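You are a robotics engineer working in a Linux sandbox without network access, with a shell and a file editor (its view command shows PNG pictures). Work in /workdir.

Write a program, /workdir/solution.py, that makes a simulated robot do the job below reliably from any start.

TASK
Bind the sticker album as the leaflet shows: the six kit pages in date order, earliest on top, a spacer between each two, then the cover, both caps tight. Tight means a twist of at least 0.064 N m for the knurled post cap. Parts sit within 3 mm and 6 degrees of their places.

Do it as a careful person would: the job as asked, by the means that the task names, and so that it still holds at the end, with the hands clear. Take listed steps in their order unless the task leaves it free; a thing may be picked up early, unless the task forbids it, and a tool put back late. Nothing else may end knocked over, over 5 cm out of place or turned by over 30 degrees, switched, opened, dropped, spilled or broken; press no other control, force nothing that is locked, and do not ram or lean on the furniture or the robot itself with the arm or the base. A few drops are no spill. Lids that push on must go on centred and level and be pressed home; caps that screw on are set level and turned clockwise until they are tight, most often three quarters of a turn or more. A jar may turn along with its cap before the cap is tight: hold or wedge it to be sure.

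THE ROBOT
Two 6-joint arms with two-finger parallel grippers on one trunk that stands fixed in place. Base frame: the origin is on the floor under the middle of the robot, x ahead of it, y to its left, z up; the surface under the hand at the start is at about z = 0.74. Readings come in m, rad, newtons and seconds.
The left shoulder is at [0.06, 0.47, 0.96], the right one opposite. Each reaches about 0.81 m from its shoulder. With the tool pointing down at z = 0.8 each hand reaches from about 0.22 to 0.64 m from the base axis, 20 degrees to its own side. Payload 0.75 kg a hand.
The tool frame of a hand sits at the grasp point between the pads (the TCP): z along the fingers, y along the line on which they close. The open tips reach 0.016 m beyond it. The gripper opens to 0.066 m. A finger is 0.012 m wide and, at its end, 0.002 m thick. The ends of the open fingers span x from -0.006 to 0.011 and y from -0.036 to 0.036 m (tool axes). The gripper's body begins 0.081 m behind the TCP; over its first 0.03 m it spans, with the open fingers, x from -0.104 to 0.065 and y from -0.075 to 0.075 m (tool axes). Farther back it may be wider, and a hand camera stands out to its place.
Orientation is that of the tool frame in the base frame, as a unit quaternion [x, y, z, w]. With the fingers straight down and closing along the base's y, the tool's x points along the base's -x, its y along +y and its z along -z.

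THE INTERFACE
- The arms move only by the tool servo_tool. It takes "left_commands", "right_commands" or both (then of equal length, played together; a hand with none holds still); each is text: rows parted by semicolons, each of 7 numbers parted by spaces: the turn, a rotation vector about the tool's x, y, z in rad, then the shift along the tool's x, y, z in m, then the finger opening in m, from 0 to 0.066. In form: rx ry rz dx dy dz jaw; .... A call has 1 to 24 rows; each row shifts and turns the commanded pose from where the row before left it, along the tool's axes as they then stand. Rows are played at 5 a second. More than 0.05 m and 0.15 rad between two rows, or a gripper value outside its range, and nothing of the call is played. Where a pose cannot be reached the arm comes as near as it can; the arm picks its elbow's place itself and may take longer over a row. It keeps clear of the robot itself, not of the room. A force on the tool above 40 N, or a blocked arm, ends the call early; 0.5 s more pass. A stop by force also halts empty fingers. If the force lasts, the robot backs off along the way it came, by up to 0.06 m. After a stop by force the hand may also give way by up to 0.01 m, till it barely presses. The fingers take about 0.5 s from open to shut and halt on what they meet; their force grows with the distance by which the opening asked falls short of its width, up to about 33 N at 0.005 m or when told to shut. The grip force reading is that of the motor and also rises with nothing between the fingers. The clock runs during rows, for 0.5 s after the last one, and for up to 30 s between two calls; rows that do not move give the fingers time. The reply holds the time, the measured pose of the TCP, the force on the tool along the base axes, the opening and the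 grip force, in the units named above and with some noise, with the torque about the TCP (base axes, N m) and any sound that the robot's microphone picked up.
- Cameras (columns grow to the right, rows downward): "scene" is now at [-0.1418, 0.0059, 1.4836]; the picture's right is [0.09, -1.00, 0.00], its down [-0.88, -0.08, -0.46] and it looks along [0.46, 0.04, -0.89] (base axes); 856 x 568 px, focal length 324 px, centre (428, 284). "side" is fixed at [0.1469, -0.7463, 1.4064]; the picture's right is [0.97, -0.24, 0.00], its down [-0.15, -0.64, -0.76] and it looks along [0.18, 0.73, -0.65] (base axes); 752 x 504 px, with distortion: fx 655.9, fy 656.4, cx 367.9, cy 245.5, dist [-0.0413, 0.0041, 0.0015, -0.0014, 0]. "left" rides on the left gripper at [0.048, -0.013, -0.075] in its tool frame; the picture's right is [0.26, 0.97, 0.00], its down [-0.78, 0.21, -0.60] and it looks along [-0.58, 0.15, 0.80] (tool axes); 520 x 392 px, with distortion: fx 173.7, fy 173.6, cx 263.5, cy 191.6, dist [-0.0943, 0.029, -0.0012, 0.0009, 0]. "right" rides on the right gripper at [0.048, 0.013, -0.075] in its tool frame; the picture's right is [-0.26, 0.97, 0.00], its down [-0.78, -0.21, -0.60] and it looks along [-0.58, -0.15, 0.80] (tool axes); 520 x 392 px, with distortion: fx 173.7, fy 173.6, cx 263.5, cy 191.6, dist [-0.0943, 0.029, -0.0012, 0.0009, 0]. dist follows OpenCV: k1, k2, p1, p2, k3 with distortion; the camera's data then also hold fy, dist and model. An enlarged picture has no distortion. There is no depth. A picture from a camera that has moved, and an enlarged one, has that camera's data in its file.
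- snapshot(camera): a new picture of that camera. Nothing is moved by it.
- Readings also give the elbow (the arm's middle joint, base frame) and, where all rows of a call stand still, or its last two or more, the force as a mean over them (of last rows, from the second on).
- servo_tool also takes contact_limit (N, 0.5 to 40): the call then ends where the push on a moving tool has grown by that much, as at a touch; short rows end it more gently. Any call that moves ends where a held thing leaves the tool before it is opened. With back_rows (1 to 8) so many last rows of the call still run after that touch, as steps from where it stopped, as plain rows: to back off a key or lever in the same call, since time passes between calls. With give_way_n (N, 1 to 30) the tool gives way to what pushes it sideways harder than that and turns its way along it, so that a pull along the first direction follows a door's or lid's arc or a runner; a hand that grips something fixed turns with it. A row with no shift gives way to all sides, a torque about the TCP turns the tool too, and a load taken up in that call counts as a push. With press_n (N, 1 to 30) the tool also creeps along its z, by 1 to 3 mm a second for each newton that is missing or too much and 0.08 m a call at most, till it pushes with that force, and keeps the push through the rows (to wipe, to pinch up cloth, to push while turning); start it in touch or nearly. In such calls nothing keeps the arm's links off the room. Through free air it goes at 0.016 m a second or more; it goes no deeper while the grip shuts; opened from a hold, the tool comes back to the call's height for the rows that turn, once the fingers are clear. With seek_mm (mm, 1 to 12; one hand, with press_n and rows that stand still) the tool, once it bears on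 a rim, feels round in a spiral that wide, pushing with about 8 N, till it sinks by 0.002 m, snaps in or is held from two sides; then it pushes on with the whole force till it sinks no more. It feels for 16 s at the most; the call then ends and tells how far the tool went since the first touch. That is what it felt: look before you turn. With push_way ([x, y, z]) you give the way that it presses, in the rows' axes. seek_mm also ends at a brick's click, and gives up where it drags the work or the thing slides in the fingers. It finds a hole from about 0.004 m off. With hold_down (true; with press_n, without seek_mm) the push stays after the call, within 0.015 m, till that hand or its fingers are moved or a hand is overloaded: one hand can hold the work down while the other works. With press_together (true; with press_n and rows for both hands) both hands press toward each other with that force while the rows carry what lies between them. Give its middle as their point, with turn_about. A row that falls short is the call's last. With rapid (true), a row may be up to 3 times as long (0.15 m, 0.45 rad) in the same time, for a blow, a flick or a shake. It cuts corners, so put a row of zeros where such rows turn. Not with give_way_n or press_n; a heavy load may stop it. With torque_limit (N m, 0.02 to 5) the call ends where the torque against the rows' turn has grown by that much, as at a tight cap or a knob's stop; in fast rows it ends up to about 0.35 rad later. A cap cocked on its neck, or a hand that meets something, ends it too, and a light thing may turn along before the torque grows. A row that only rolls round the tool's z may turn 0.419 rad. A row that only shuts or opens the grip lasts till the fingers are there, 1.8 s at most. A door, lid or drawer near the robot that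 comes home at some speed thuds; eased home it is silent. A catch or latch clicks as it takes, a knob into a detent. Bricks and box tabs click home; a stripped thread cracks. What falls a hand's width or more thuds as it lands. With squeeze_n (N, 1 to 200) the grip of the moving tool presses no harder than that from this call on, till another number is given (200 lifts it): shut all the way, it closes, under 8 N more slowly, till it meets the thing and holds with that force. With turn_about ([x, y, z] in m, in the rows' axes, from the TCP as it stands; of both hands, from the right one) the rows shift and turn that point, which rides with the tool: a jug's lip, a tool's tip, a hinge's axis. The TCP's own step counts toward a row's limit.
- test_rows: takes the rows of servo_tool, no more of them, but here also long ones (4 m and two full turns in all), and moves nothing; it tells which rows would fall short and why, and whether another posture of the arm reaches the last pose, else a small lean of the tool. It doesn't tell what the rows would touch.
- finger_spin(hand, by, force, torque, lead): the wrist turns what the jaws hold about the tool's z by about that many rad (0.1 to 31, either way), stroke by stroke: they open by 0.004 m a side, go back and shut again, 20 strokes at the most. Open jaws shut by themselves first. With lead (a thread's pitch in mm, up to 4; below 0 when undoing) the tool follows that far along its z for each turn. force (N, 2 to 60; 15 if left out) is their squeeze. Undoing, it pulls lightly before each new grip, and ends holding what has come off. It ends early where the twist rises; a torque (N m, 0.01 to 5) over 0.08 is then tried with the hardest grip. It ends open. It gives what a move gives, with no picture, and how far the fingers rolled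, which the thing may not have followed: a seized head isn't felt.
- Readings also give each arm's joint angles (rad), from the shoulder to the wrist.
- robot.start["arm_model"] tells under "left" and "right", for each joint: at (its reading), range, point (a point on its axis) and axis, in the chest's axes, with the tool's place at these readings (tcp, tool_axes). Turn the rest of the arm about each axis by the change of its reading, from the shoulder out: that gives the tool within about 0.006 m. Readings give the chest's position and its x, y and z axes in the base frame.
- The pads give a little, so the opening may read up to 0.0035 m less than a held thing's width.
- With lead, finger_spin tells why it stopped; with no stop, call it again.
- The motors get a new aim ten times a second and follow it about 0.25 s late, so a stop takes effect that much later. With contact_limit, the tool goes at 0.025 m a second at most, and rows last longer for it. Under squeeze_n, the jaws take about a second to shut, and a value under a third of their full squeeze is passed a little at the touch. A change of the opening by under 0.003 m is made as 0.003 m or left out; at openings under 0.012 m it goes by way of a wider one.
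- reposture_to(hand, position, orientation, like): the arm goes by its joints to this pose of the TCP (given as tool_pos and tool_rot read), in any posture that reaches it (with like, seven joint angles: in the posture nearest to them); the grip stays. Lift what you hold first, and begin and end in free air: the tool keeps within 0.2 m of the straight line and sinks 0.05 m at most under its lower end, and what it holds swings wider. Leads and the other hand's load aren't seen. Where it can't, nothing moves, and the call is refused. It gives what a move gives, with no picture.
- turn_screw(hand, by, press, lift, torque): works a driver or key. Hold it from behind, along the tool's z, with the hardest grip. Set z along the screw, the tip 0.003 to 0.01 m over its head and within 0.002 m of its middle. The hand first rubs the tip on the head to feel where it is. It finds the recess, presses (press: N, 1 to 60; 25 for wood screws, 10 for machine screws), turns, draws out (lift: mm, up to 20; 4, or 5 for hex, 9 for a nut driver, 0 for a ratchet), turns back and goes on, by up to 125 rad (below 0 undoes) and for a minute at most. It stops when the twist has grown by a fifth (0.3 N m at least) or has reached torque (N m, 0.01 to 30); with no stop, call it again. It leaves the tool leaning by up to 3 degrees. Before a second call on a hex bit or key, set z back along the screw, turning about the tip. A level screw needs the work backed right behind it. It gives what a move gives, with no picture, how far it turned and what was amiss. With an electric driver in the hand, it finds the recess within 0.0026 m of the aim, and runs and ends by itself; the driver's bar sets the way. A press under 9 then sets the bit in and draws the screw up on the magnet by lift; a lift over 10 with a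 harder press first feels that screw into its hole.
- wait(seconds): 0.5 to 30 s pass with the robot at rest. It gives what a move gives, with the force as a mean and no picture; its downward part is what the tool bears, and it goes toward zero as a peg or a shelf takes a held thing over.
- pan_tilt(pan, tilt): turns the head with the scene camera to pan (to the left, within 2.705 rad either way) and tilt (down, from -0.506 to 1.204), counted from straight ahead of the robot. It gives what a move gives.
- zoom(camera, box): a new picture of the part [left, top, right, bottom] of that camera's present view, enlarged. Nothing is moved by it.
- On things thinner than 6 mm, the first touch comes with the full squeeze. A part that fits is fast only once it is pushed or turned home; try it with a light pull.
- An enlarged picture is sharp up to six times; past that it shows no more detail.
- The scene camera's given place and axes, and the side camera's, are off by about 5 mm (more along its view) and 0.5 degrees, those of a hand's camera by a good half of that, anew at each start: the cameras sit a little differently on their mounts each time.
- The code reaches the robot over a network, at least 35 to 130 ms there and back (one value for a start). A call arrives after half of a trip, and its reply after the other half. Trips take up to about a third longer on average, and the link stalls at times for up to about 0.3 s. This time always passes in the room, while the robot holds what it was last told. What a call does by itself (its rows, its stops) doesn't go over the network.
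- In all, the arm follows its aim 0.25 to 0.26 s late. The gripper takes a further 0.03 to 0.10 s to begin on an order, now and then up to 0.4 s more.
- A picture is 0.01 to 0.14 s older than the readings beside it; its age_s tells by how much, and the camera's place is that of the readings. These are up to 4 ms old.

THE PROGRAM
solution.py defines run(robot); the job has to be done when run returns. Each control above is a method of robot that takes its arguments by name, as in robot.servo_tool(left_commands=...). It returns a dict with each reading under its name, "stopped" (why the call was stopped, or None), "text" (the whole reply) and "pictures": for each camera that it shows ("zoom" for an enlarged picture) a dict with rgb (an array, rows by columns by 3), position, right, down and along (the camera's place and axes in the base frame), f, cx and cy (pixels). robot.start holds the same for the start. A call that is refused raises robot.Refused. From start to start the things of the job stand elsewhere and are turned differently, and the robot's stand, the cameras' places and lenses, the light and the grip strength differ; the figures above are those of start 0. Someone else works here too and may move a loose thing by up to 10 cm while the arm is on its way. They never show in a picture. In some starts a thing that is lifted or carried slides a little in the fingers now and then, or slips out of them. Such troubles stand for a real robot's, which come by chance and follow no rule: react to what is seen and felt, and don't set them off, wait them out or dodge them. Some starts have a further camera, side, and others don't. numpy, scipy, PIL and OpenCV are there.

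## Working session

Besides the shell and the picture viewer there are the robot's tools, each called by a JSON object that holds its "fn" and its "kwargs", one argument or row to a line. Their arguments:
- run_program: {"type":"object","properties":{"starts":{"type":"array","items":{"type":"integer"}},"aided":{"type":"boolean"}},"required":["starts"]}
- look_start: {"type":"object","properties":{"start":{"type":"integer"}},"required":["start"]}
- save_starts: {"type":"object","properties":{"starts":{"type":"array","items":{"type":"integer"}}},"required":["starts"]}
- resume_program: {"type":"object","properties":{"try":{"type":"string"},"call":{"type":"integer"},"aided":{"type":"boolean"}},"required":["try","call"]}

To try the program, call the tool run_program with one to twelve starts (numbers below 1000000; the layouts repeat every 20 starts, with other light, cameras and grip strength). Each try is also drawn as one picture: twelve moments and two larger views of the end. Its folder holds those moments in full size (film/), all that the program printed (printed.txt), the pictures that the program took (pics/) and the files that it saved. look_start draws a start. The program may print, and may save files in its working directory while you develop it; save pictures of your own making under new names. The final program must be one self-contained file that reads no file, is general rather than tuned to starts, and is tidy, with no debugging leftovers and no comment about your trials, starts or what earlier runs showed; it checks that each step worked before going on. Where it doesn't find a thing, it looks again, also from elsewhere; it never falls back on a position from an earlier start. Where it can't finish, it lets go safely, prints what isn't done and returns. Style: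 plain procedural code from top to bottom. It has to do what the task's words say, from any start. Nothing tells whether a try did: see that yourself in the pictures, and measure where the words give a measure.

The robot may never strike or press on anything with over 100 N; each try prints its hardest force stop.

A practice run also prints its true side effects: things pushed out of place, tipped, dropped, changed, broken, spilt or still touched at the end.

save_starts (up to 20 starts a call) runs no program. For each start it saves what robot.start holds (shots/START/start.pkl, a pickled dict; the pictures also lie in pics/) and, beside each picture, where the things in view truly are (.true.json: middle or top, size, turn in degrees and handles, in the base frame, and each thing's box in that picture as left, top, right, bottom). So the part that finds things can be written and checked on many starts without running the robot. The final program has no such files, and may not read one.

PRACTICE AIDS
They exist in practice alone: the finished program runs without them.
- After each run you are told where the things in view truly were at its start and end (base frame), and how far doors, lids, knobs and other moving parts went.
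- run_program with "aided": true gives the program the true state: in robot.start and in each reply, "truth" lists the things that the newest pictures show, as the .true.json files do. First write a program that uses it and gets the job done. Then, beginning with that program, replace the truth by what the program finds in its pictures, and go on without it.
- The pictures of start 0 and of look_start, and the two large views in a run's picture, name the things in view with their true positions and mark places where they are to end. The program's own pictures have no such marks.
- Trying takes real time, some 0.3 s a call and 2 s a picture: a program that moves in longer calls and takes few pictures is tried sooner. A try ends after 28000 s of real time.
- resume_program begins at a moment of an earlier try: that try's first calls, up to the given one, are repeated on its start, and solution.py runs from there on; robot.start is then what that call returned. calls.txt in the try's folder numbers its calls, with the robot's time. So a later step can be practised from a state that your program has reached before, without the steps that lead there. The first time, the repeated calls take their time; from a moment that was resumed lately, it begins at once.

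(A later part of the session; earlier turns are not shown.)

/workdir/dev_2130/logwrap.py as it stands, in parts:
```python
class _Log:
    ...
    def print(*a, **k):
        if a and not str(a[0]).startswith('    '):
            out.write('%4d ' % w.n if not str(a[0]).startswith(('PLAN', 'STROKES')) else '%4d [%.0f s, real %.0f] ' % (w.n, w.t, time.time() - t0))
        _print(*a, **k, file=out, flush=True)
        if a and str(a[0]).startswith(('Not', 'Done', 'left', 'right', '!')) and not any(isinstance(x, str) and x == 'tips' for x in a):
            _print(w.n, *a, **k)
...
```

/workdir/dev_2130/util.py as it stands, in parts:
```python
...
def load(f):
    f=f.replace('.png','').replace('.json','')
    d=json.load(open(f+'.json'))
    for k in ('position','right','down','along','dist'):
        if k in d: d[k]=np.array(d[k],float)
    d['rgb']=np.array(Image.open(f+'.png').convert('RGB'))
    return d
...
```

```bash
cd /workdir; for r in 38 35; do sed -n '/STROKES/,$p' runs/035_start$r/debug.txt | grep -v "look " | sed -e 's/  */ /g' -e 's/\. / /g' -e 's/\.\]/]/g' -e 's/board/B/' -e 's/back/K/' -e 's/, /,/g' | cut -c1-200; done
```

```text
 75 [74 s,real 142] STROKES left pitch 48 from -15 to -60 worst 2.5
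 87 open [-0.5 2.3 -0.5 0.2 -0 0.3] [-5.8 3.8 0.9] [ 0.02 -0.05 0.07] 29.0
 89 open [-0.3 1 -0.6 0.2 0.2 -0.2] [-4.6 5.2 1.8] [-0.03 0 0 ] 29.0
 90 before K [540,36,769] y-90 t0 B [490,80,748] y-90 t0
 91 shut [-0.1 -0.2 -0.2 -0 0.1 0.1] [-2.8 2.9 1.9] [0.04 0.04 0.03] 14.8
 92 turned [-2.1 1.2 -0.7 0.9 0.3 -0.6] [-0.3 -2.7 7 ] [-0.05 -0.24 0.07] 14.6
 93 after K [539,36,769] y-90 t0 B [489,80,748] y-90 t0 lag [[4.0,48.0,14.0,6.0,8.0,5.0],[-2.0,7.0,-9.0,-5.0,-4.0,-6.0]]
 94 open [-0.2 0.4 -0.8 -0.2 0.1 -0.1] [-4.8 5.2 1.5] [-0.04 -0.05 -0.03] 29.6
 95 before K [539,37,769] y-90 t0 B [489,80,748] y-90 t0
 96 shut [ 1.1 0.2 -0.5 -0.1 -0.1 0.3] [0 0.1 0.8] [0.06 0.06 0.03] 14.6
 97 turned [-1.4 1 0.1 0.6 0.1 -0.7] [ 1.3 -2.1 5.8] [-0.04 -0.19 0.06] 14.6
 98 after K [539,37,770] y-90 t0 B [489,81,748] y-90 t0 lag [[4.0,48.0,16.0,7.0,8.0,5.0],[-2.0,6.0,-9.0,-5.0,-6.0,-6.0]]
 100 row open 0 way [-0.8 -1 1 1 -0.3 -1 ] dq [-2 14 4 -2 -0 -4] tips [ -2.1 3 -12 0.7 0.7 -0.1] [ 6.7 -4 -2.7] K [539,37,769] y-90 t0 B [489,81,748] y-90 t0
 101 row open 6 way [ 1 -1 1 -1 -1 1] dq [ -1 15 -2 7 7 -11] tips [ -2.7 1.3 -10.3 0.5 0.8 -0.4] [ 5.6 -3.9 -2.2] K [539,37,769] y-90 t0 B [489,81,748] y-90 t0
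 102 row open 13 way [ 1 -1 1 -1 -1 1] dq [-0 16 -3 -0 6 -2] tips [ -2.6 1.5 -11.5 0.7 0.8 -0.2] [ 6.6 -4.7 -2.7] K [539,37,769] y-90 t0 B [489,81,748] y-90 t0
 103 row open 19 way [ 1 -1 1 -1 -1 1] dq [ 1 13 1 -8 1 3] tips [-2.2 1.3 -9.6 0.8 0.5 -0.2] [ 5.1 -3.7 -2.2] K [539,37,769] y-90 t0 B [489,81,748] y-90 t0
 104 row open 26 way [ 1 -1 -1 -1 1 1] dq [ -1 9 -11 18 9 -15] tips [-0.3 -0.4 -3.2 0.1 0.5 -0 ] [ 0.2 -0.4 -1.4] K [539,37,769] y-90 t0 B [489,81,748] y-90 t0
 105 row open 32 way [ 1 1 -1 -1 1 1] dq [ -3 8 -18 23 7 -16] tips [ 2.2 -0.3 0.3 -0.3 0.3 0.2] [-3.8 4.2 1.9] K [539,37,769] y-90 t0 B [489,81,748] y-90 t0
 106 row open 39 way [ 1 1 -1 -1 1 1] dq [-2 4 -8 6 3 -3] tips [ 1.2 0.3 -0.1 -0.1 0.1 0.2] [-5.3 5.2 2.1] K [539,37,769] y-90 t0 B [489,81,748] y-90 t0
 107 row open 45 way [ 1 1 -1 -1 1 1] dq [-2 0 0 3 0 -0] tips [ 0.4 0.8 -0.6 -0.1 0.1 0.2] [-5.4 5 0.9] K [539,37,769] y-90 t0 B [489,81,748] y-90 t0
 109 row free 45 way [ 1 0.4 -0.3 -1 0.9 1 ] dq [ -0 5 -10 7 12 -3] tips [ 0.4 1.2 -0.8 0.2 0.3 0.5] [-1.8 1.5 -0.3] K [539,37,769] y-90 t0 B [489,81,748] y-90 t0
 110 row free 39 way [-1 -1 1 1 -1 -1] dq [ -2 15 -3 14 5 -14] tips [ -1.4 3.1 -10.9 0.7 0.9 0.1] [ 4.5 -5.9 -2.5] K [539,37,769] y-90 t0 B [489,81,748] y-90 t0
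 111 row free 32 way [-1 -1 1 1 -1 -1] dq [-1 11 6 -5 -1 10] tips [ -1.7 3 -10.1 0.4 0.7 0.3] [ 4.8 -5.4 -3.6] K [539,37,769] y-90 t0 B [489,81,748] y-90 t0
 112 row free 26 way [-1 -1 1 1 -1 -1] dq [ -1 11 6 -21 2 15] tips [-1.3 3.8 -9.8 1 0.4 0.1] [ 5.8 -4.8 -2.7] K [539,37,769] y-90 t0 B [489,81,748] y-90 t0
 113 row free 19 way [-1 -1 1 1 -1 -1] dq [ -1 10 5 -17 1 12] tips [-1.3 3.6 -9.7 0.9 0.5 0.1] [ 6.9 -4.3 -2.1] K [539,37,769] y-90 t0 B [489,81,748] y-90 t0
 114 row free 13 way [-1 -1 -1 1 1 -1] dq [ -2 2 -0 -12 1 4] tips [ 0.7 1.9 -1.9 0.5 -0.1 -0 ] [-0.8 0.4 -1.8] K [539,37,769] y-90 t0 B [489,81,748] y-90 t0
 115 row free 6 way [-1 1 -1 1 1 -1] dq [ 0 0 -2 -10 4 7] tips [-0 0.3 -0.1 0.3 -0 -0.1] [-5.6 3.2 1.2] K [539,37,769] y-90 t0 B [489,81,748] y-90 t0
 116 row free 0 way [-1 1 -1 1 1 -1] dq [-2 1 -1 -7 2 8] tips [ 0.5 1.3 -1 0.2 0.2 0.2] [-5.7 4 1.6] K [539,37,769] y-90 t0 B [489,81,748] y-90 t0
 117 open [-0.4 1.4 0.6 -0.2 0.1 0.1] [-4.8 3.8 1.7] [-0.07 0.01 -0.01] 29.6
 119 row shut 45 way [ 1 1 -1 -0.4 1 0.4] dq [ 2 -2 4 -10 8 17] tips [-0.6 1.7 -0.3 0.1 0 0.7] [ 7.7 -5.6 5.8] K [539,38,769] y-90 t1 B [489,81,748] y-90 t0
 120 row shut 39 way [-1 -1 1 1 -1 -1] dq [ 1 -7 7 0 18 19] tips [-1.5 3.1 0.2 -0 0.7 1.3] [ 11.9 -12.9 0.5] K [538,39,770] y-90 t2 B [488,82,748] y-90 t0
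 121 row shut 32 way [-1 -1 1 1 -1 -1] dq [ 1 -13 18 -8 11 18] tips [-2 3.7 0.8 0.2 0.5 0.8] [ 13 -13.5 1.2] K [537,39,770] y-90 t2 B [488,82,748] y-90 t0
 122 row shut 26 way [-1 -1 1 1 -1 -1] dq [ 0 -12 12 -4 18 6] tips [-2 3.7 0.5 0.7 0.7 0.5] [ 12.4 -12.2 2.8] K [537,39,770] y-90 t3 B [488,82,748] y-90 t0
 123 row shut 19 way [-1 1 -0.1 1 -1 -1 ] dq [ 1 -6 8 -15 13 6] tips [-2.1 2.4 -1.2 1 0.3 -0.1] [ 4.5 -5.7 6.8] K [537,39,769] y-90 t1 B [488,82,748] y-90 t0
 124 row shut 13 way [-1 1 -1 1 1 -1] dq [ -1 -2 0 -13 21 6] tips [-2.2 1.9 -2 0.8 0.7 -0.4] [ 0.3 -1.8 6.3] K [537,39,769] y-90 t0 B [488,82,748] y-90 t0
 125 row shut 6 way [-1 1 -1 1 1 -1] dq [-3 -3 4 -1 19 -6] tips [-2.2 2.1 -1.5 0.5 0.6 -0.6] [-0.6 -0.9 6.7] K [537,39,769] y-90 t1 B [488,82,748] y-90 t0
 126 row shut 0 way [-1 1 -1 1 1 -1] dq [-1 -4 8 -5 9 -4] tips [-2.3 1.8 -2.1 0.6 0.3 -0.5] [-1.1 -0.2 6.2] K [537,39,769] y-90 t0 B [488,82,748] y-90 t0
 128 row open 0 way [-0.9 1 -1 0.7 1 1 ] dq [ -2 5 -9 -14 11 12] tips [ 0.5 1.4 -1.6 0.4 0.3 -0.1] [-6 4.4 2 ] K [537,39,769] y-90 t0 B [488,82,748] y-90 t0
 129 row open 6 way [ 1 -1 1 -1 -1 1] dq [ -2 6 16 14 -2 -21] tips [ -3.5 3.6 -10.8 0.7 0.7 -0.3] [ 7.1 -2.9 -2.8] K [537,39,769] y-90 t0 B [488,82,748] y-90 t0
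 130 row open 13 way [ 1 -1 1 -1 -1 1] dq [ -1 8 12 6 -3 -14] tips [-3.1 2.7 -9.9 0.7 0.5 -0.3] [ 6.3 -4.3 -3.2] K [537,39,769] y-90 t0 B [488,82,748] y-90 t0
 131 row open 19 way [ 1 -1 1 -1 -1 1] dq [ -2 6 19 28 -11 -29] tips [ -3.8 2.6 -10.5 0.3 0.7 -0.3] [ 6 -5.5 -2.2] K [537,39,769] y-90 t0 B [488,82,748] y-90 t0
 132 row open 26 way [ 1 -1 -1 -1 1 1] dq [ -3 1 -1 18 4 -21] tips [-0.1 1.2 -1.6 0.3 0.3 -0.2] [-0.2 1.2 -1.2] K [537,39,769] y-90 t0 B [488,82,748] y-90 t0
 133 row open 32 way [ 1 1 -1 -1 1 1] dq [-4 -2 1 7 -2 -6] tips [ 1.4 1.5 1.1 -0.2 0.1 0.1] [-4.5 4.7 2.5] K [537,39,769] y-90 t0 B [488,82,748] y-90 t0
 134 row open 39 way [ 1 1 -1 -1 1 1] dq [ -4 -3 7 4 -10 -5] tips [ 0.8 1.2 -0.4 -0.2 0 -0.2] [-3.4 4.9 1.7] K [537,39,769] y-90 t0 B [488,82,748] y-90 t0
 135 row open 45 way [ 1 1 -1 -1 1 1] dq [ -3 -4 12 -11 -10 13] tips [ 0.8 1.7 -0.4 -0.2 -0.1 0.1] [-4.7 5.9 0.6] K [537,39,769] y-90 t0 B [488,82,748] y-90 t0
 138 row shut 45 way [ 1 1 -1 -0.4 1 0.5] dq [-1 -3 7 -9 -3 12] tips [ 0.2 1 -0.1 -0.1 -0.1 0.2] [ 2.4 -0.2 3.5] K [537,38,769] y-90 t0 B [488,82,748] y-90 t0
 139 row shut 39 way [-1 -1 1 1 -1 -1] dq [-1 -4 7 -3 -2 9] tips [ 0.2 1.3 0.7 -0.2 0.1 0.3] [ 11.3 -10.3 -0.6] K [537,39,770] y-90 t1 B [488,82,748] y-90 t0
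 140 row shut 32 way [-1 -1 1 1 -1 -1] dq [-2 -5 4 10 4 -8] tips [0 1.7 1 0.1 0.3 0.2] [ 8.4 -8.8 -0.2] K [537,39,770] y-90 t2 B [488,82,748] y-90 t0
 141 row shut 26 way [-1 -1 1 1 -1 -1] dq [ 0 -6 6 -17 5 20] tips [-0 1.8 1.3 0.2 0 0.4] [ 9.9 -10.9 0.1] K [537,39,770] y-90 t2 B [488,82,748] y-90 t0
 142 row shut 19 way [-1 -0.5 1 1 -1 -1 ] dq [ -1 -8 10 4 -0 -10] tips [-0.4 1.7 1.2 0.3 -0.1 -0.2] [ 6.8 -6.4 0.3] K [537,39,770] y-90 t2 B [488,82,748] y-90 t0
 143 row shut 13 way [-1 1 -1 1 1 -1] dq [ 0 0 -9 -29 21 22] tips [-0.6 0.9 -0.1 0.8 0.4 -0.2] [-3.9 1.4 4.3] K [537,39,770] y-90 t1 B [488,82,748] y-90 t0
 144 row shut 6 way [-1 1 -1 1 1 -1] dq [ -1 1 -6 -11 13 5] tips [-0.6 0.3 -0.4 0.4 0.2 -0.4] [-3.5 1.6 3.6] K [537,39,769] y-90 t1 B [488,82,748] y-90 t0
 145 row shut 0 way [-1 1 -1 1 1 -1] dq [-0 4 -9 -9 13 0] tips [-1 -0.5 -0.8 0.4 0.1 -0.6] [-3.5 1.7 2.9] K [537,39,769] y-90 t0 B [488,82,748] y-90 t0
END sim 144 real 267
 77 [77 s,real 141] STROKES right pitch 40 from 75 to -5 worst 0.6
 89 open [-0.4 0.6 0.4 0.2 -0.1 0.1] [-4.9 -4 1.2] [ 0.05 -0.02 0.03] 28.7
 91 open [ 0.1 0.3 0.4 0 -0.1 -0.2] [-5.1 -2.6 0.9] [-0.05 -0.05 0 ] 28.7
 92 before K [540,-114,769] y-90 t0 B [490,-70,748] y-90 t0
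 93 shut [ 0 0.1 0.6 0.1 -0.2 -0.1] [-2 -0.9 2.1] [ 0.06 -0.01 -0.01] 14.9
 94 turned [-1.7 -0.4 -0 0.1 0.5 -0.7] [ 1.8 -0.4 4.8] [ 0.22 -0.09 0.11] 14.9
 95 after K [540,-114,769] y-90 t0 B [490,-70,748] y-90 t0 lag [[3.0,44.0,22.0,4.0,3.0,2.0],[-3.0,4.0,2.0,-4.0,-10.0,-6.0]]
 96 open [ 0.2 0.9 0.2 -0 0.2 -0 ] [-5.5 -2.5 0.6] [-0.04 -0.07 -0.03] 29.7
 97 before K [540,-114,769] y-90 t0 B [490,-70,748] y-90 t0
 98 shut [0.3 1 0.2 0 0.3 0.2] [-2.7 -1.3 1.8] [ 0.01 -0.01 -0.02] 14.9
 99 turned [-0.8 -0.9 -0.1 0.2 0.3 -0.6] [3.1 0.7 4.7] [ 0.24 -0.11 0.09] 14.9
 100 after K [540,-114,769] y-90 t0 B [490,-70,748] y-90 t0 lag [[3.0,44.0,18.0,4.0,3.0,4.0],[-3.0,5.0,2.0,-5.0,-8.0,-6.0]]
 102 row open 0 way [ 1 -1 1 -1 -1 1] dq [-1 13 -5 9 2 -2] tips [-1.4 -1.2 -7.8 -0.1 0.7 -0.2] [ 5.1 5.9 -2.3] K [540,-114,769] y-90 t0 B [490,-70,748] y-90 t0
 103 row open 7 way [-1 -1 1 1 -1 -1] dq [ 1 11 2 -6 0 12] tips [-1.6 -1.2 -7.2 -0.3 0.3 -0.3] [ 5.9 4.7 -1.6] K [540,-114,769] y-90 t0 B [490,-70,748] y-90 t0
 104 row open 15 way [-1 -1 1 1 -1 -1] dq [ 2 14 -5 -10 8 14] tips [-1.1 -1.5 -7.2 -0.5 0.3 -0.5] [ 4.1 4.5 -1.6] K [540,-114,769] y-90 t0 B [490,-70,748] y-90 t0
 105 row open 22 way [-1 -1 1 1 -1 -1] dq [ 0 16 -6 -11 2 13] tips [-0.3 -1.4 -8.3 -0.4 0.3 -0.3] [ 5.1 5.2 -2.1] K [540,-114,769] y-90 t0 B [490,-70,748] y-90 t0
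 106 row open 29 way [-1 -1 1 1 -1 -1] dq [-0 15 -5 -2 3 2] tips [-0.9 -1 -8.2 -0.4 0.5 -0.1] [ 5.3 4.8 -3.2] K [540,-114,769] y-90 t0 B [490,-70,748] y-90 t0
 107 row open 36 way [-1 -1 1 1 -1 -1] dq [ 0 18 -16 -3 17 0] tips [-0.6 -1 -7.8 -0.8 0.8 -0 ] [ 4.4 4.2 -2.5] K [540,-114,769] y-90 t0 B [490,-70,748] y-90 t0
 108 row open 44 way [-1 -1 1 1 -1 -1] dq [-0 13 -1 1 -1 -2] tips [-1.6 -1.1 -8.2 -0.4 0.6 0 ] [ 1.9 1.8 -2.2] K [540,-114,769] y-90 t0 B [490,-70,748] y-90 t0
 109 row open 51 way [-1 -1 -1 1 1 -1] dq [ 1 0 -2 -6 -1 6] tips [ 0.1 0.6 0.5 -0 -0.1 -0 ] [-2 -0.8 -0.8] K [540,-114,769] y-90 t0 B [490,-70,748] y-90 t0
 110 row open 58 way [-1 1 -1 1 1 -1] dq [-1 1 -7 -9 1 7] tips [ 2 -0.6 1.2 -0.1 -0.2 -0.1] [-5.3 -1.2 1 ] K [540,-114,769] y-90 t0 B [490,-70,748] y-90 t0
 111 row open 65 way [-1 1 -1 1 1 -1] dq [ -4 2 -2 12 -2 -14] tips [ 1.8 -0.7 0.5 0.3 -0.2 0 ] [-6 -2.1 0.7] K [540,-114,769] y-90 t0 B [490,-70,748] y-90 t0
 112 row open 73 way [-1 1 -1 1 1 -1] dq [-2 -3 7 4 -5 -7] tips [ 0.2 -1.4 -0.3 -0 -0.1 -0 ] [-7.2 -3.5 1.2] K [540,-114,769] y-90 t0 B [490,-70,748] y-90 t0
 113 row open 80 way [-1 1 -1 1 1 -1] dq [ -3 -3 8 9 -3 -10] tips [-0 -1.2 -0.3 0.2 0 -0 ] [-5.9 -4 0.4] K [540,-114,769] y-90 t0 B [490,-70,748] y-90 t0
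 115 row free 80 way [-0 1 -1 -1 1 1] dq [ -3 -1 4 6 0 -10] tips [ 0.4 -1.4 0 0.1 -0.1 0.1] [-4.8 -2.1 1.5] K [540,-114,769] y-90 t0 B [490,-70,748] y-90 t0
 116 row free 73 way [ 1 -1 1 -1 -1 1] dq [-2 17 -7 0 8 -3] tips [-1.7 -1.2 -8.9 -0.3 0.7 0.3] [ 6.8 3.3 -3.1] K [540,-114,769] y-90 t0 B [490,-70,748] y-90 t0
 117 row free 65 way [ 1 -1 1 -1 -1 1] dq [-2 13 -2 7 3 -9] tips [-1.6 -1 -7.7 -0.2 0.6 0.2] [ 6.3 3.6 -2.7] K [540,-114,769] y-90 t0 B [490,-70,748] y-90 t0
 118 row free 58 way [ 1 -1 1 -1 -1 1] dq [-1 14 -5 3 7 -4] tips [-1.8 -0.5 -7.6 -0.3 0.7 0.2] [ 5.6 2.3 -2.3] K [540,-114,769] y-90 t0 B [490,-70,748] y-90 t0
 119 row free 51 way [ 1 -1 1 -1 -1 1] dq [ 0 13 -1 1 2 -2] tips [-2.1 -0.8 -8.4 -0.4 0.7 0.1] [ 5.1 2.8 -2.1] K [540,-114,769] y-90 t0 B [490,-70,748] y-90 t0
 120 row free 44 way [ 1 -1 1 -1 -1 1] dq [ -1 16 -11 16 12 -11] tips [-1.6 0.3 -7.8 -0.1 1 0.1] [ 5.2 2.6 -1.8] K [540,-114,769] y-90 t0 B [490,-70,748] y-90 t0
 121 row free 36 way [ 1 -1 1 -1 -1 1] dq [ -1 15 -9 22 5 -19] tips [-1.2 0.3 -7.6 -0.1 0.8 0.1] [ 5.7 3.9 -1.1] K [540,-114,769] y-90 t0 B [490,-70,748] y-90 t0
 122 row free 29 way [ 1 -1 -1 -1 1 1] dq [ 0 6 -11 18 11 -14] tips [-0.3 0.9 -1.3 -0 0.5 -0 ] [-1.5 -0.7 -1.3] K [540,-114,769] y-90 t0 B [490,-70,748] y-90 t0
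 123 row free 22 way [ 1 1 -1 -1 1 1] dq [-0 -1 -3 1 -0 5] tips [ 0.8 0.6 1.5 0.3 -0.1 -0.2] [-4.5 -3.1 0.5] K [540,-114,769] y-90 t0 B [490,-70,748] y-90 t0
 124 row free 15 way [ 1 1 -1 -1 1 1] dq [-0 0 -0 -3 -2 5] tips [ 0.5 0.2 0.5 0.1 -0.1 -0.1] [-3.8 -4.3 0.6] K [540,-114,769] y-90 t0 B [490,-70,748] y-90 t0
 125 row free 7 way [ 1 1 -1 -1 1 1] dq [-2 -5 5 7 -6 -3] tips [ 0.2 -0.1 1.1 0.4 0.1 0 ] [-4 -3.8 1 ] K [540,-114,769] y-90 t0 B [490,-70,748] y-90 t0
 126 row free 0 way [ 1 1 -1 -1 1 1] dq [-0 -4 8 -4 -9 10] tips [ 0.1 0.1 0 0.3 -0.2 -0.1] [-5.4 -4.6 1.4] K [540,-114,769] y-90 t0 B [490,-70,748] y-90 t0
 127 open [-0.1 1.3 -0.8 0 0.1 -0 ] [-7 -2.4 0.9] [ 0.01 -0.05 -0.01] 29.9
 129 row shut 80 way [-0.9 0.7 -0.4 1 0.7 -1 ] dq [-1 1 -1 3 2 -5] tips [-0 -0.2 -0.2 0.1 -0 0.2] [5.4 3.9 5.6] K [539,-114,769] y-90 t0 B [490,-70,748] y-90 t0
 130 row shut 73 way [ 1 -1 1 -1 -1 1] dq [ -1 6 -14 -9 17 1] tips [-0.3 -0.3 -0.2 -0.3 0.2 0.6] [14.3 7.8 2 ] K [539,-114,769] y-90 t0 B [490,-70,748] y-90 t0
 131 row shut 65 way [ 1 -1 1 -1 -1 1] dq [ -3 5 -13 -2 20 -9] tips [-0.3 -0.4 -0.1 -0.2 0.2 0.9] [13.5 6.3 1.7] K [539,-114,769] y-90 t0 B [490,-70,748] y-90 t0
 132 row shut 58 way [ 1 -1 1 -1 -1 1] dq [ -4 4 -12 2 23 -12] tips [-0.3 -0.7 0.2 -0.2 0.4 0.9] [14.4 7.2 2.1] K [539,-115,769] y-90 t0 B [490,-70,748] y-90 t0
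 133 row shut 51 way [ 1 -1 1 -1 -1 1] dq [ -3 3 -14 -6 29 6] tips [-0.7 -1 0.3 -0.3 0.9 0.3] [14.6 8.7 1.7] K [539,-115,769] y-90 t0 B [490,-70,748] y-90 t0
 134 row shut 44 way [ 1 -1 1 -1 -1 1] dq [ -3 2 -14 2 30 5] tips [-0.5 -1.1 0.4 -0.2 1.1 -0.1] [13.7 8.1 2.3] K [539,-115,769] y-90 t0 B [490,-70,748] y-90 t0
 135 row shut 36 way [ 1 -1 1 -1 -1 1] dq [-2 -0 -7 9 20 0] tips [-0.4 -1.2 0.4 -0 0.8 -0.4] [14 9.2 2.8] K [539,-115,769] y-90 t0 B [490,-70,748] y-90 t0
 136 row shut 29 way [ 1 1 -1 -1 1 1] dq [-1 -4 -1 14 18 -4] tips [-1.2 -2 0.7 -0.1 0.8 -0.6] [4.3 2.2 5.2] K [539,-115,769] y-90 t1 B [489,-70,748] y-90 t0
 137 row shut 22 way [ 1 1 -1 -1 1 1] dq [ 1 -3 0 7 15 8] tips [-1.4 -1.7 0.4 0 0.6 -0.9] [3.6 1.9 5.5] K [539,-115,769] y-90 t1 B [489,-70,748] y-90 t0
 138 row shut 15 way [ 1 1 -1 -1 1 1] dq [ 2 -1 -2 4 16 9] tips [-1.5 -1.2 0.1 -0.1 0.5 -0.9] [3.6 1.2 3.8] K [539,-115,769] y-90 t0 B [489,-70,748] y-90 t0
 139 row shut 7 way [ 1 1 -1 -1 1 1] dq [-1 -3 1 12 10 1] tips [-1.5 -1.4 -0 0.2 0.6 -0.7] [ 1.8 -0.2 5.3] K [539,-115,769] y-90 t0 B [489,-70,748] y-90 t0
 140 row shut 0 way [ 1 1 -1 -1 1 1] dq [ 2 1 -5 4 16 15] tips [-1.4 -1.2 -0 0.2 0.3 -1.2] [2.2 0.6 4.6] K [539,-115,769] y-90 t0 B [489,-70,748] y-90 t0
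 142 row open 0 way [ 1 0.1 0.7 -1 -1 -1 ] dq [ 0 1 -6 3 1 -7] tips [ 0.6 1.1 1.4 0 -0.1 0.2] [1.7 2.8 0.3] K [539,-115,769] y-90 t0 B [489,-70,748] y-90 t0
 143 row open 7 way [-1 -1 1 1 -1 -1] dq [-0 17 -9 1 9 2] tips [-1.1 -2 -8.8 -0.6 0.6 -0.4] [ 5.3 5.2 -1.6] K [539,-115,769] y-90 t0 B [489,-70,748] y-90 t0
 144 row open 15 way [-1 -1 1 1 -1 -1] dq [ 1 14 -1 -10 3 18] tips [-1.7 -1.7 -8.9 -0.4 0.5 -0.5] [ 4.1 4.6 -2.6] K [539,-115,769] y-90 t0 B [489,-70,748] y-90 t0
 145 row open 22 way [-1 -1 1 1 -1 -1] dq [ -1 13 1 -10 -4 10] tips [-0.6 -2.2 -8.4 -0.4 0.3 -0.2] [ 4.4 4 -2.3] K [539,-115,769] y-90 t0 B [489,-70,748] y-90 t0
 146 row open 29 way [-1 -1 1 1 -1 -1] dq [ 0 13 -2 -12 5 12] tips [-1.3 -2.1 -8.3 -0.6 0.5 -0.3] [ 4.9 3.7 -2 ] K [539,-115,769] y-90 t0 B [489,-70,748] y-90 t0
 147 row open 36 way [-1 -1 1 1 -1 -1] dq [ 0 16 -10 5 10 -6] tips [-1.5 -0.6 -8.5 -0.5 0.8 0.1] [ 4.2 4 -2.4] K [539,-115,769] y-90 t0 B [489,-70,748] y-90 t0
 148 row open 44 way [-1 -1 1 1 -1 -1] dq [ 1 8 8 -24 -8 22] tips [-1.7 -2.7 -8.2 -0.7 0.2 -0.3] [ 1.9 0.6 -2.3] K [539,-115,769] y-90 t0 B [489,-70,748] y-90 t0
 149 row open 51 way [-1 -0.3 -1 1 1 -1 ] dq [ 1 -2 0 -8 2 11] tips [-0.3 0.1 0.9 -0.1 0.1 -0.1] [-3.3 -0.9 -0.4] K [539,-115,769] y-90 t0 B [489,-70,748] y-90 t0
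 150 row open 58 way [-1 1 -1 1 1 -1] dq [ 0 -4 6 -6 -5 4] tips [-0.2 -0.8 0.5 -0.2 -0.1 -0.1] [-5.4 -2.3 1.3] K [539,-115,769] y-90 t0 B [489,-70,748] y-90 t0
 151 row open 65 way [-1 1 -1 1 1 -1] dq [-2 -4 6 4 -0 -6] tips [-0.4 -1 0.6 0 0 0 ] [-5.4 -2 1.3] K [539,-115,769] y-90 t0 B [489,-70,748] y-90 t0
 152 row open 73 way [-1 1 -1 1 1 -1] dq [-1 -5 11 5 -9 -6] tips [-0.1 -0.8 0.2 0.1 -0.2 -0.1] [-5.4 -2 1.3] K [539,-115,769] y-90 t0 B [489,-70,748] y-90 t0
 153 row open 80 way [-1 1 -1 1 1 -1] dq [ 2 -3 6 -1 -3 2] tips [-0.9 0.6 0 -0.1 0.1 -0.1] [-6.6 -2.7 1.1] K [539,-115,769] y-90 t0 B [489,-70,748] y-90 t0
 156 row shut 80 way [-1 0.8 -0.7 1 0.8 -1 ] dq [ -3 3 -4 9 7 -12] tips [-0.1 -0 0.1 0.3 0 0.5] [4.8 2.7 4.3] K [539,-115,769] y-90 t0 B [489,-70,748] y-90 t0
 157 row shut 73 way [ 1 -1 1 -1 -1 1] dq [ -1 7 -16 -7 17 5] tips [ 0.1 -0.1 -0.2 -0.2 0.3 0.4] [9.2 4.4 1.8] K [539,-115,769] y-90 t0 B [489,-70,748] y-90 t0
 158 row shut 65 way [ 1 -1 1 -1 -1 1] dq [-2 4 -9 -2 13 -4] tips [-0.2 -0.3 -0.4 -0.1 0.2 0.5] [8.7 4.9 1.3] K [539,-115,769] y-90 t0 B [489,-70,748] y-90 t0
 159 row shut 58 way [ 1 -1 1 -1 -1 1] dq [ -3 -0 2 14 4 -16] tips [-0.3 -0.6 -0.2 0.2 0.1 0.3] [9 4.7 0.9] K [539,-115,769] y-90 t0 B [489,-70,748] y-90 t0
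 160 row shut 51 way [ 1 -1 1 -1 -1 1] dq [-1 2 -7 -7 12 11] tips [-0.1 -0.6 -0.3 -0.1 0.5 -0.1] [8 4.9 0.6] K [539,-115,769] y-90 t0 B [489,-70,748] y-90 t0
 161 row shut 44 way [ 1 -1 1 -1 -1 1] dq [-3 -0 -1 11 8 -8] tips [-0.2 -0.8 -0.1 0.1 0.4 -0 ] [9.1 5.4 1.2] K [539,-115,769] y-90 t0 B [489,-70,748] y-90 t0
 162 row shut 36 way [ 1 -1 1 -1 -1 1] dq [-1 -0 -4 2 11 7] tips [-0.2 -0.7 0.1 0 0.5 -0.4] [ 5.8 4 -1.4] K [538,-115,769] y-90 t0 B [489,-70,748] y-90 t0
 163 row shut 29 way [ 1 1 -1 -1 1 1] dq [-0 0 -7 10 18 -5] tips [-0.4 -0.9 0.4 -0.2 0.6 -0.4] [-0.9 -1.2 2.4] K [538,-115,769] y-90 t0 B [489,-70,748] y-90 t0
 164 row shut 22 way [ 1 1 -1 -1 1 1] dq [ 0 0 -4 6 11 2] tips [-0.3 -0.8 0.1 0 0.4 -0.5] [-1.9 -2.3 1.9] K [539,-115,769] y-90 t0 B [489,-70,748] y-90 t0
 165 row shut 15 way [ 1 1 -1 -1 1 1] dq [ -2 1 -5 19 9 -15] tips [-0.5 -0.7 -0.2 0 0.6 -0.2] [-3.1 -2.6 3.2] K [539,-115,769] y-90 t0 B [489,-70,748] y-90 t0
 166 row shut 7 way [ 1 1 -1 -1 1 1] dq [ 0 0 -2 3 6 3] tips [-0.5 -0.6 -0.2 0 0.2 -0.4] [-2.7 -2.8 3.2] K [539,-115,769] y-90 t0 B [489,-70,748] y-90 t0
 167 row shut 0 way [ 1 1 -1 -1 1 1] dq [-2 -2 1 10 3 -2] tips [-0.6 -0.7 -0.1 0.2 0.4 -0.3] [-2.1 -2.8 2.3] K [538,-115,769] y-90 t0 B [489,-70,748] y-90 t0
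END sim 168 real 300
```

```bash
cd /workdir; python3 - <<'EOF'
import pickle
for run,lo,hi in (('034_start38',984,1000),('035_start38',87,98)):
    st,L=pickle.load(open('/workdir/runs/%s/log.pkl'%run,'rb'))
    pr=None; out=[]
    for n,name,kw,r in L:
        if lo<=n<=hi:
            k=[k for k in kw if 'commands' in k]
            out.append('%d %s %s sim %.1f real %.1f'%(n,name[:5],kw[k[0]].split()[-1][:5] if k else '',r.get('time',0)-pr.get('time',0),r['real']-pr['real']))
        pr=r
    print('; '.join(out))
EOF
```

```text
984 servo 0.000 sim 1181.5 real 3.6; 985 servo 0.000 sim 2.2 real 15.0; 986 servo 0.000 sim 0.8 real 3.9; 987 servo 0.030 sim 2.3 real 8.7; 988 servo 0.000 sim 1.0 real 3.9; 989 servo 0.000 sim 2.2 real 18.0; 990 servo 0.000 sim 0.7 real 6.1; 991 servo 0.030 sim 2.2 real 8.8; 992 snaps  sim -1192.9 real 0.9; 993 servo 0.000 sim 1194.0 real 4.6; 994 servo 0.000 sim 2.1 real 22.4; 995 servo 0.000 sim 0.8 real 6.6; 996 servo 0.030 sim 2.3 real 8.7; 997 servo 0.000 sim 1.0 real 3.5; 998 servo 0.000 sim 2.2 real 14.7; 999 servo 0.000 sim 0.8 real 6.2; 1000 servo 0.030 sim 2.3 real 7.1
87 servo 0.030 sim 85.3 real 2.2; 88 snaps  sim -85.3 real 1.1; 89 servo 0.030 sim 87.6 real 2.7; 90 snaps  sim -87.6 real 1.5; 91 servo 0.000 sim 88.6 real 2.0; 92 servo 0.000 sim 2.2 real 6.8; 93 servo 0.000 sim 0.9 real 2.4; 94 servo 0.030 sim 2.3 real 3.5; 95 snaps  sim -94.0 real 1.3; 96 servo 0.000 sim 95.1 real 1.9; 97 servo 0.000 sim 2.1 real 6.3; 98 servo 0.000 sim 0.8 real 1.7
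```

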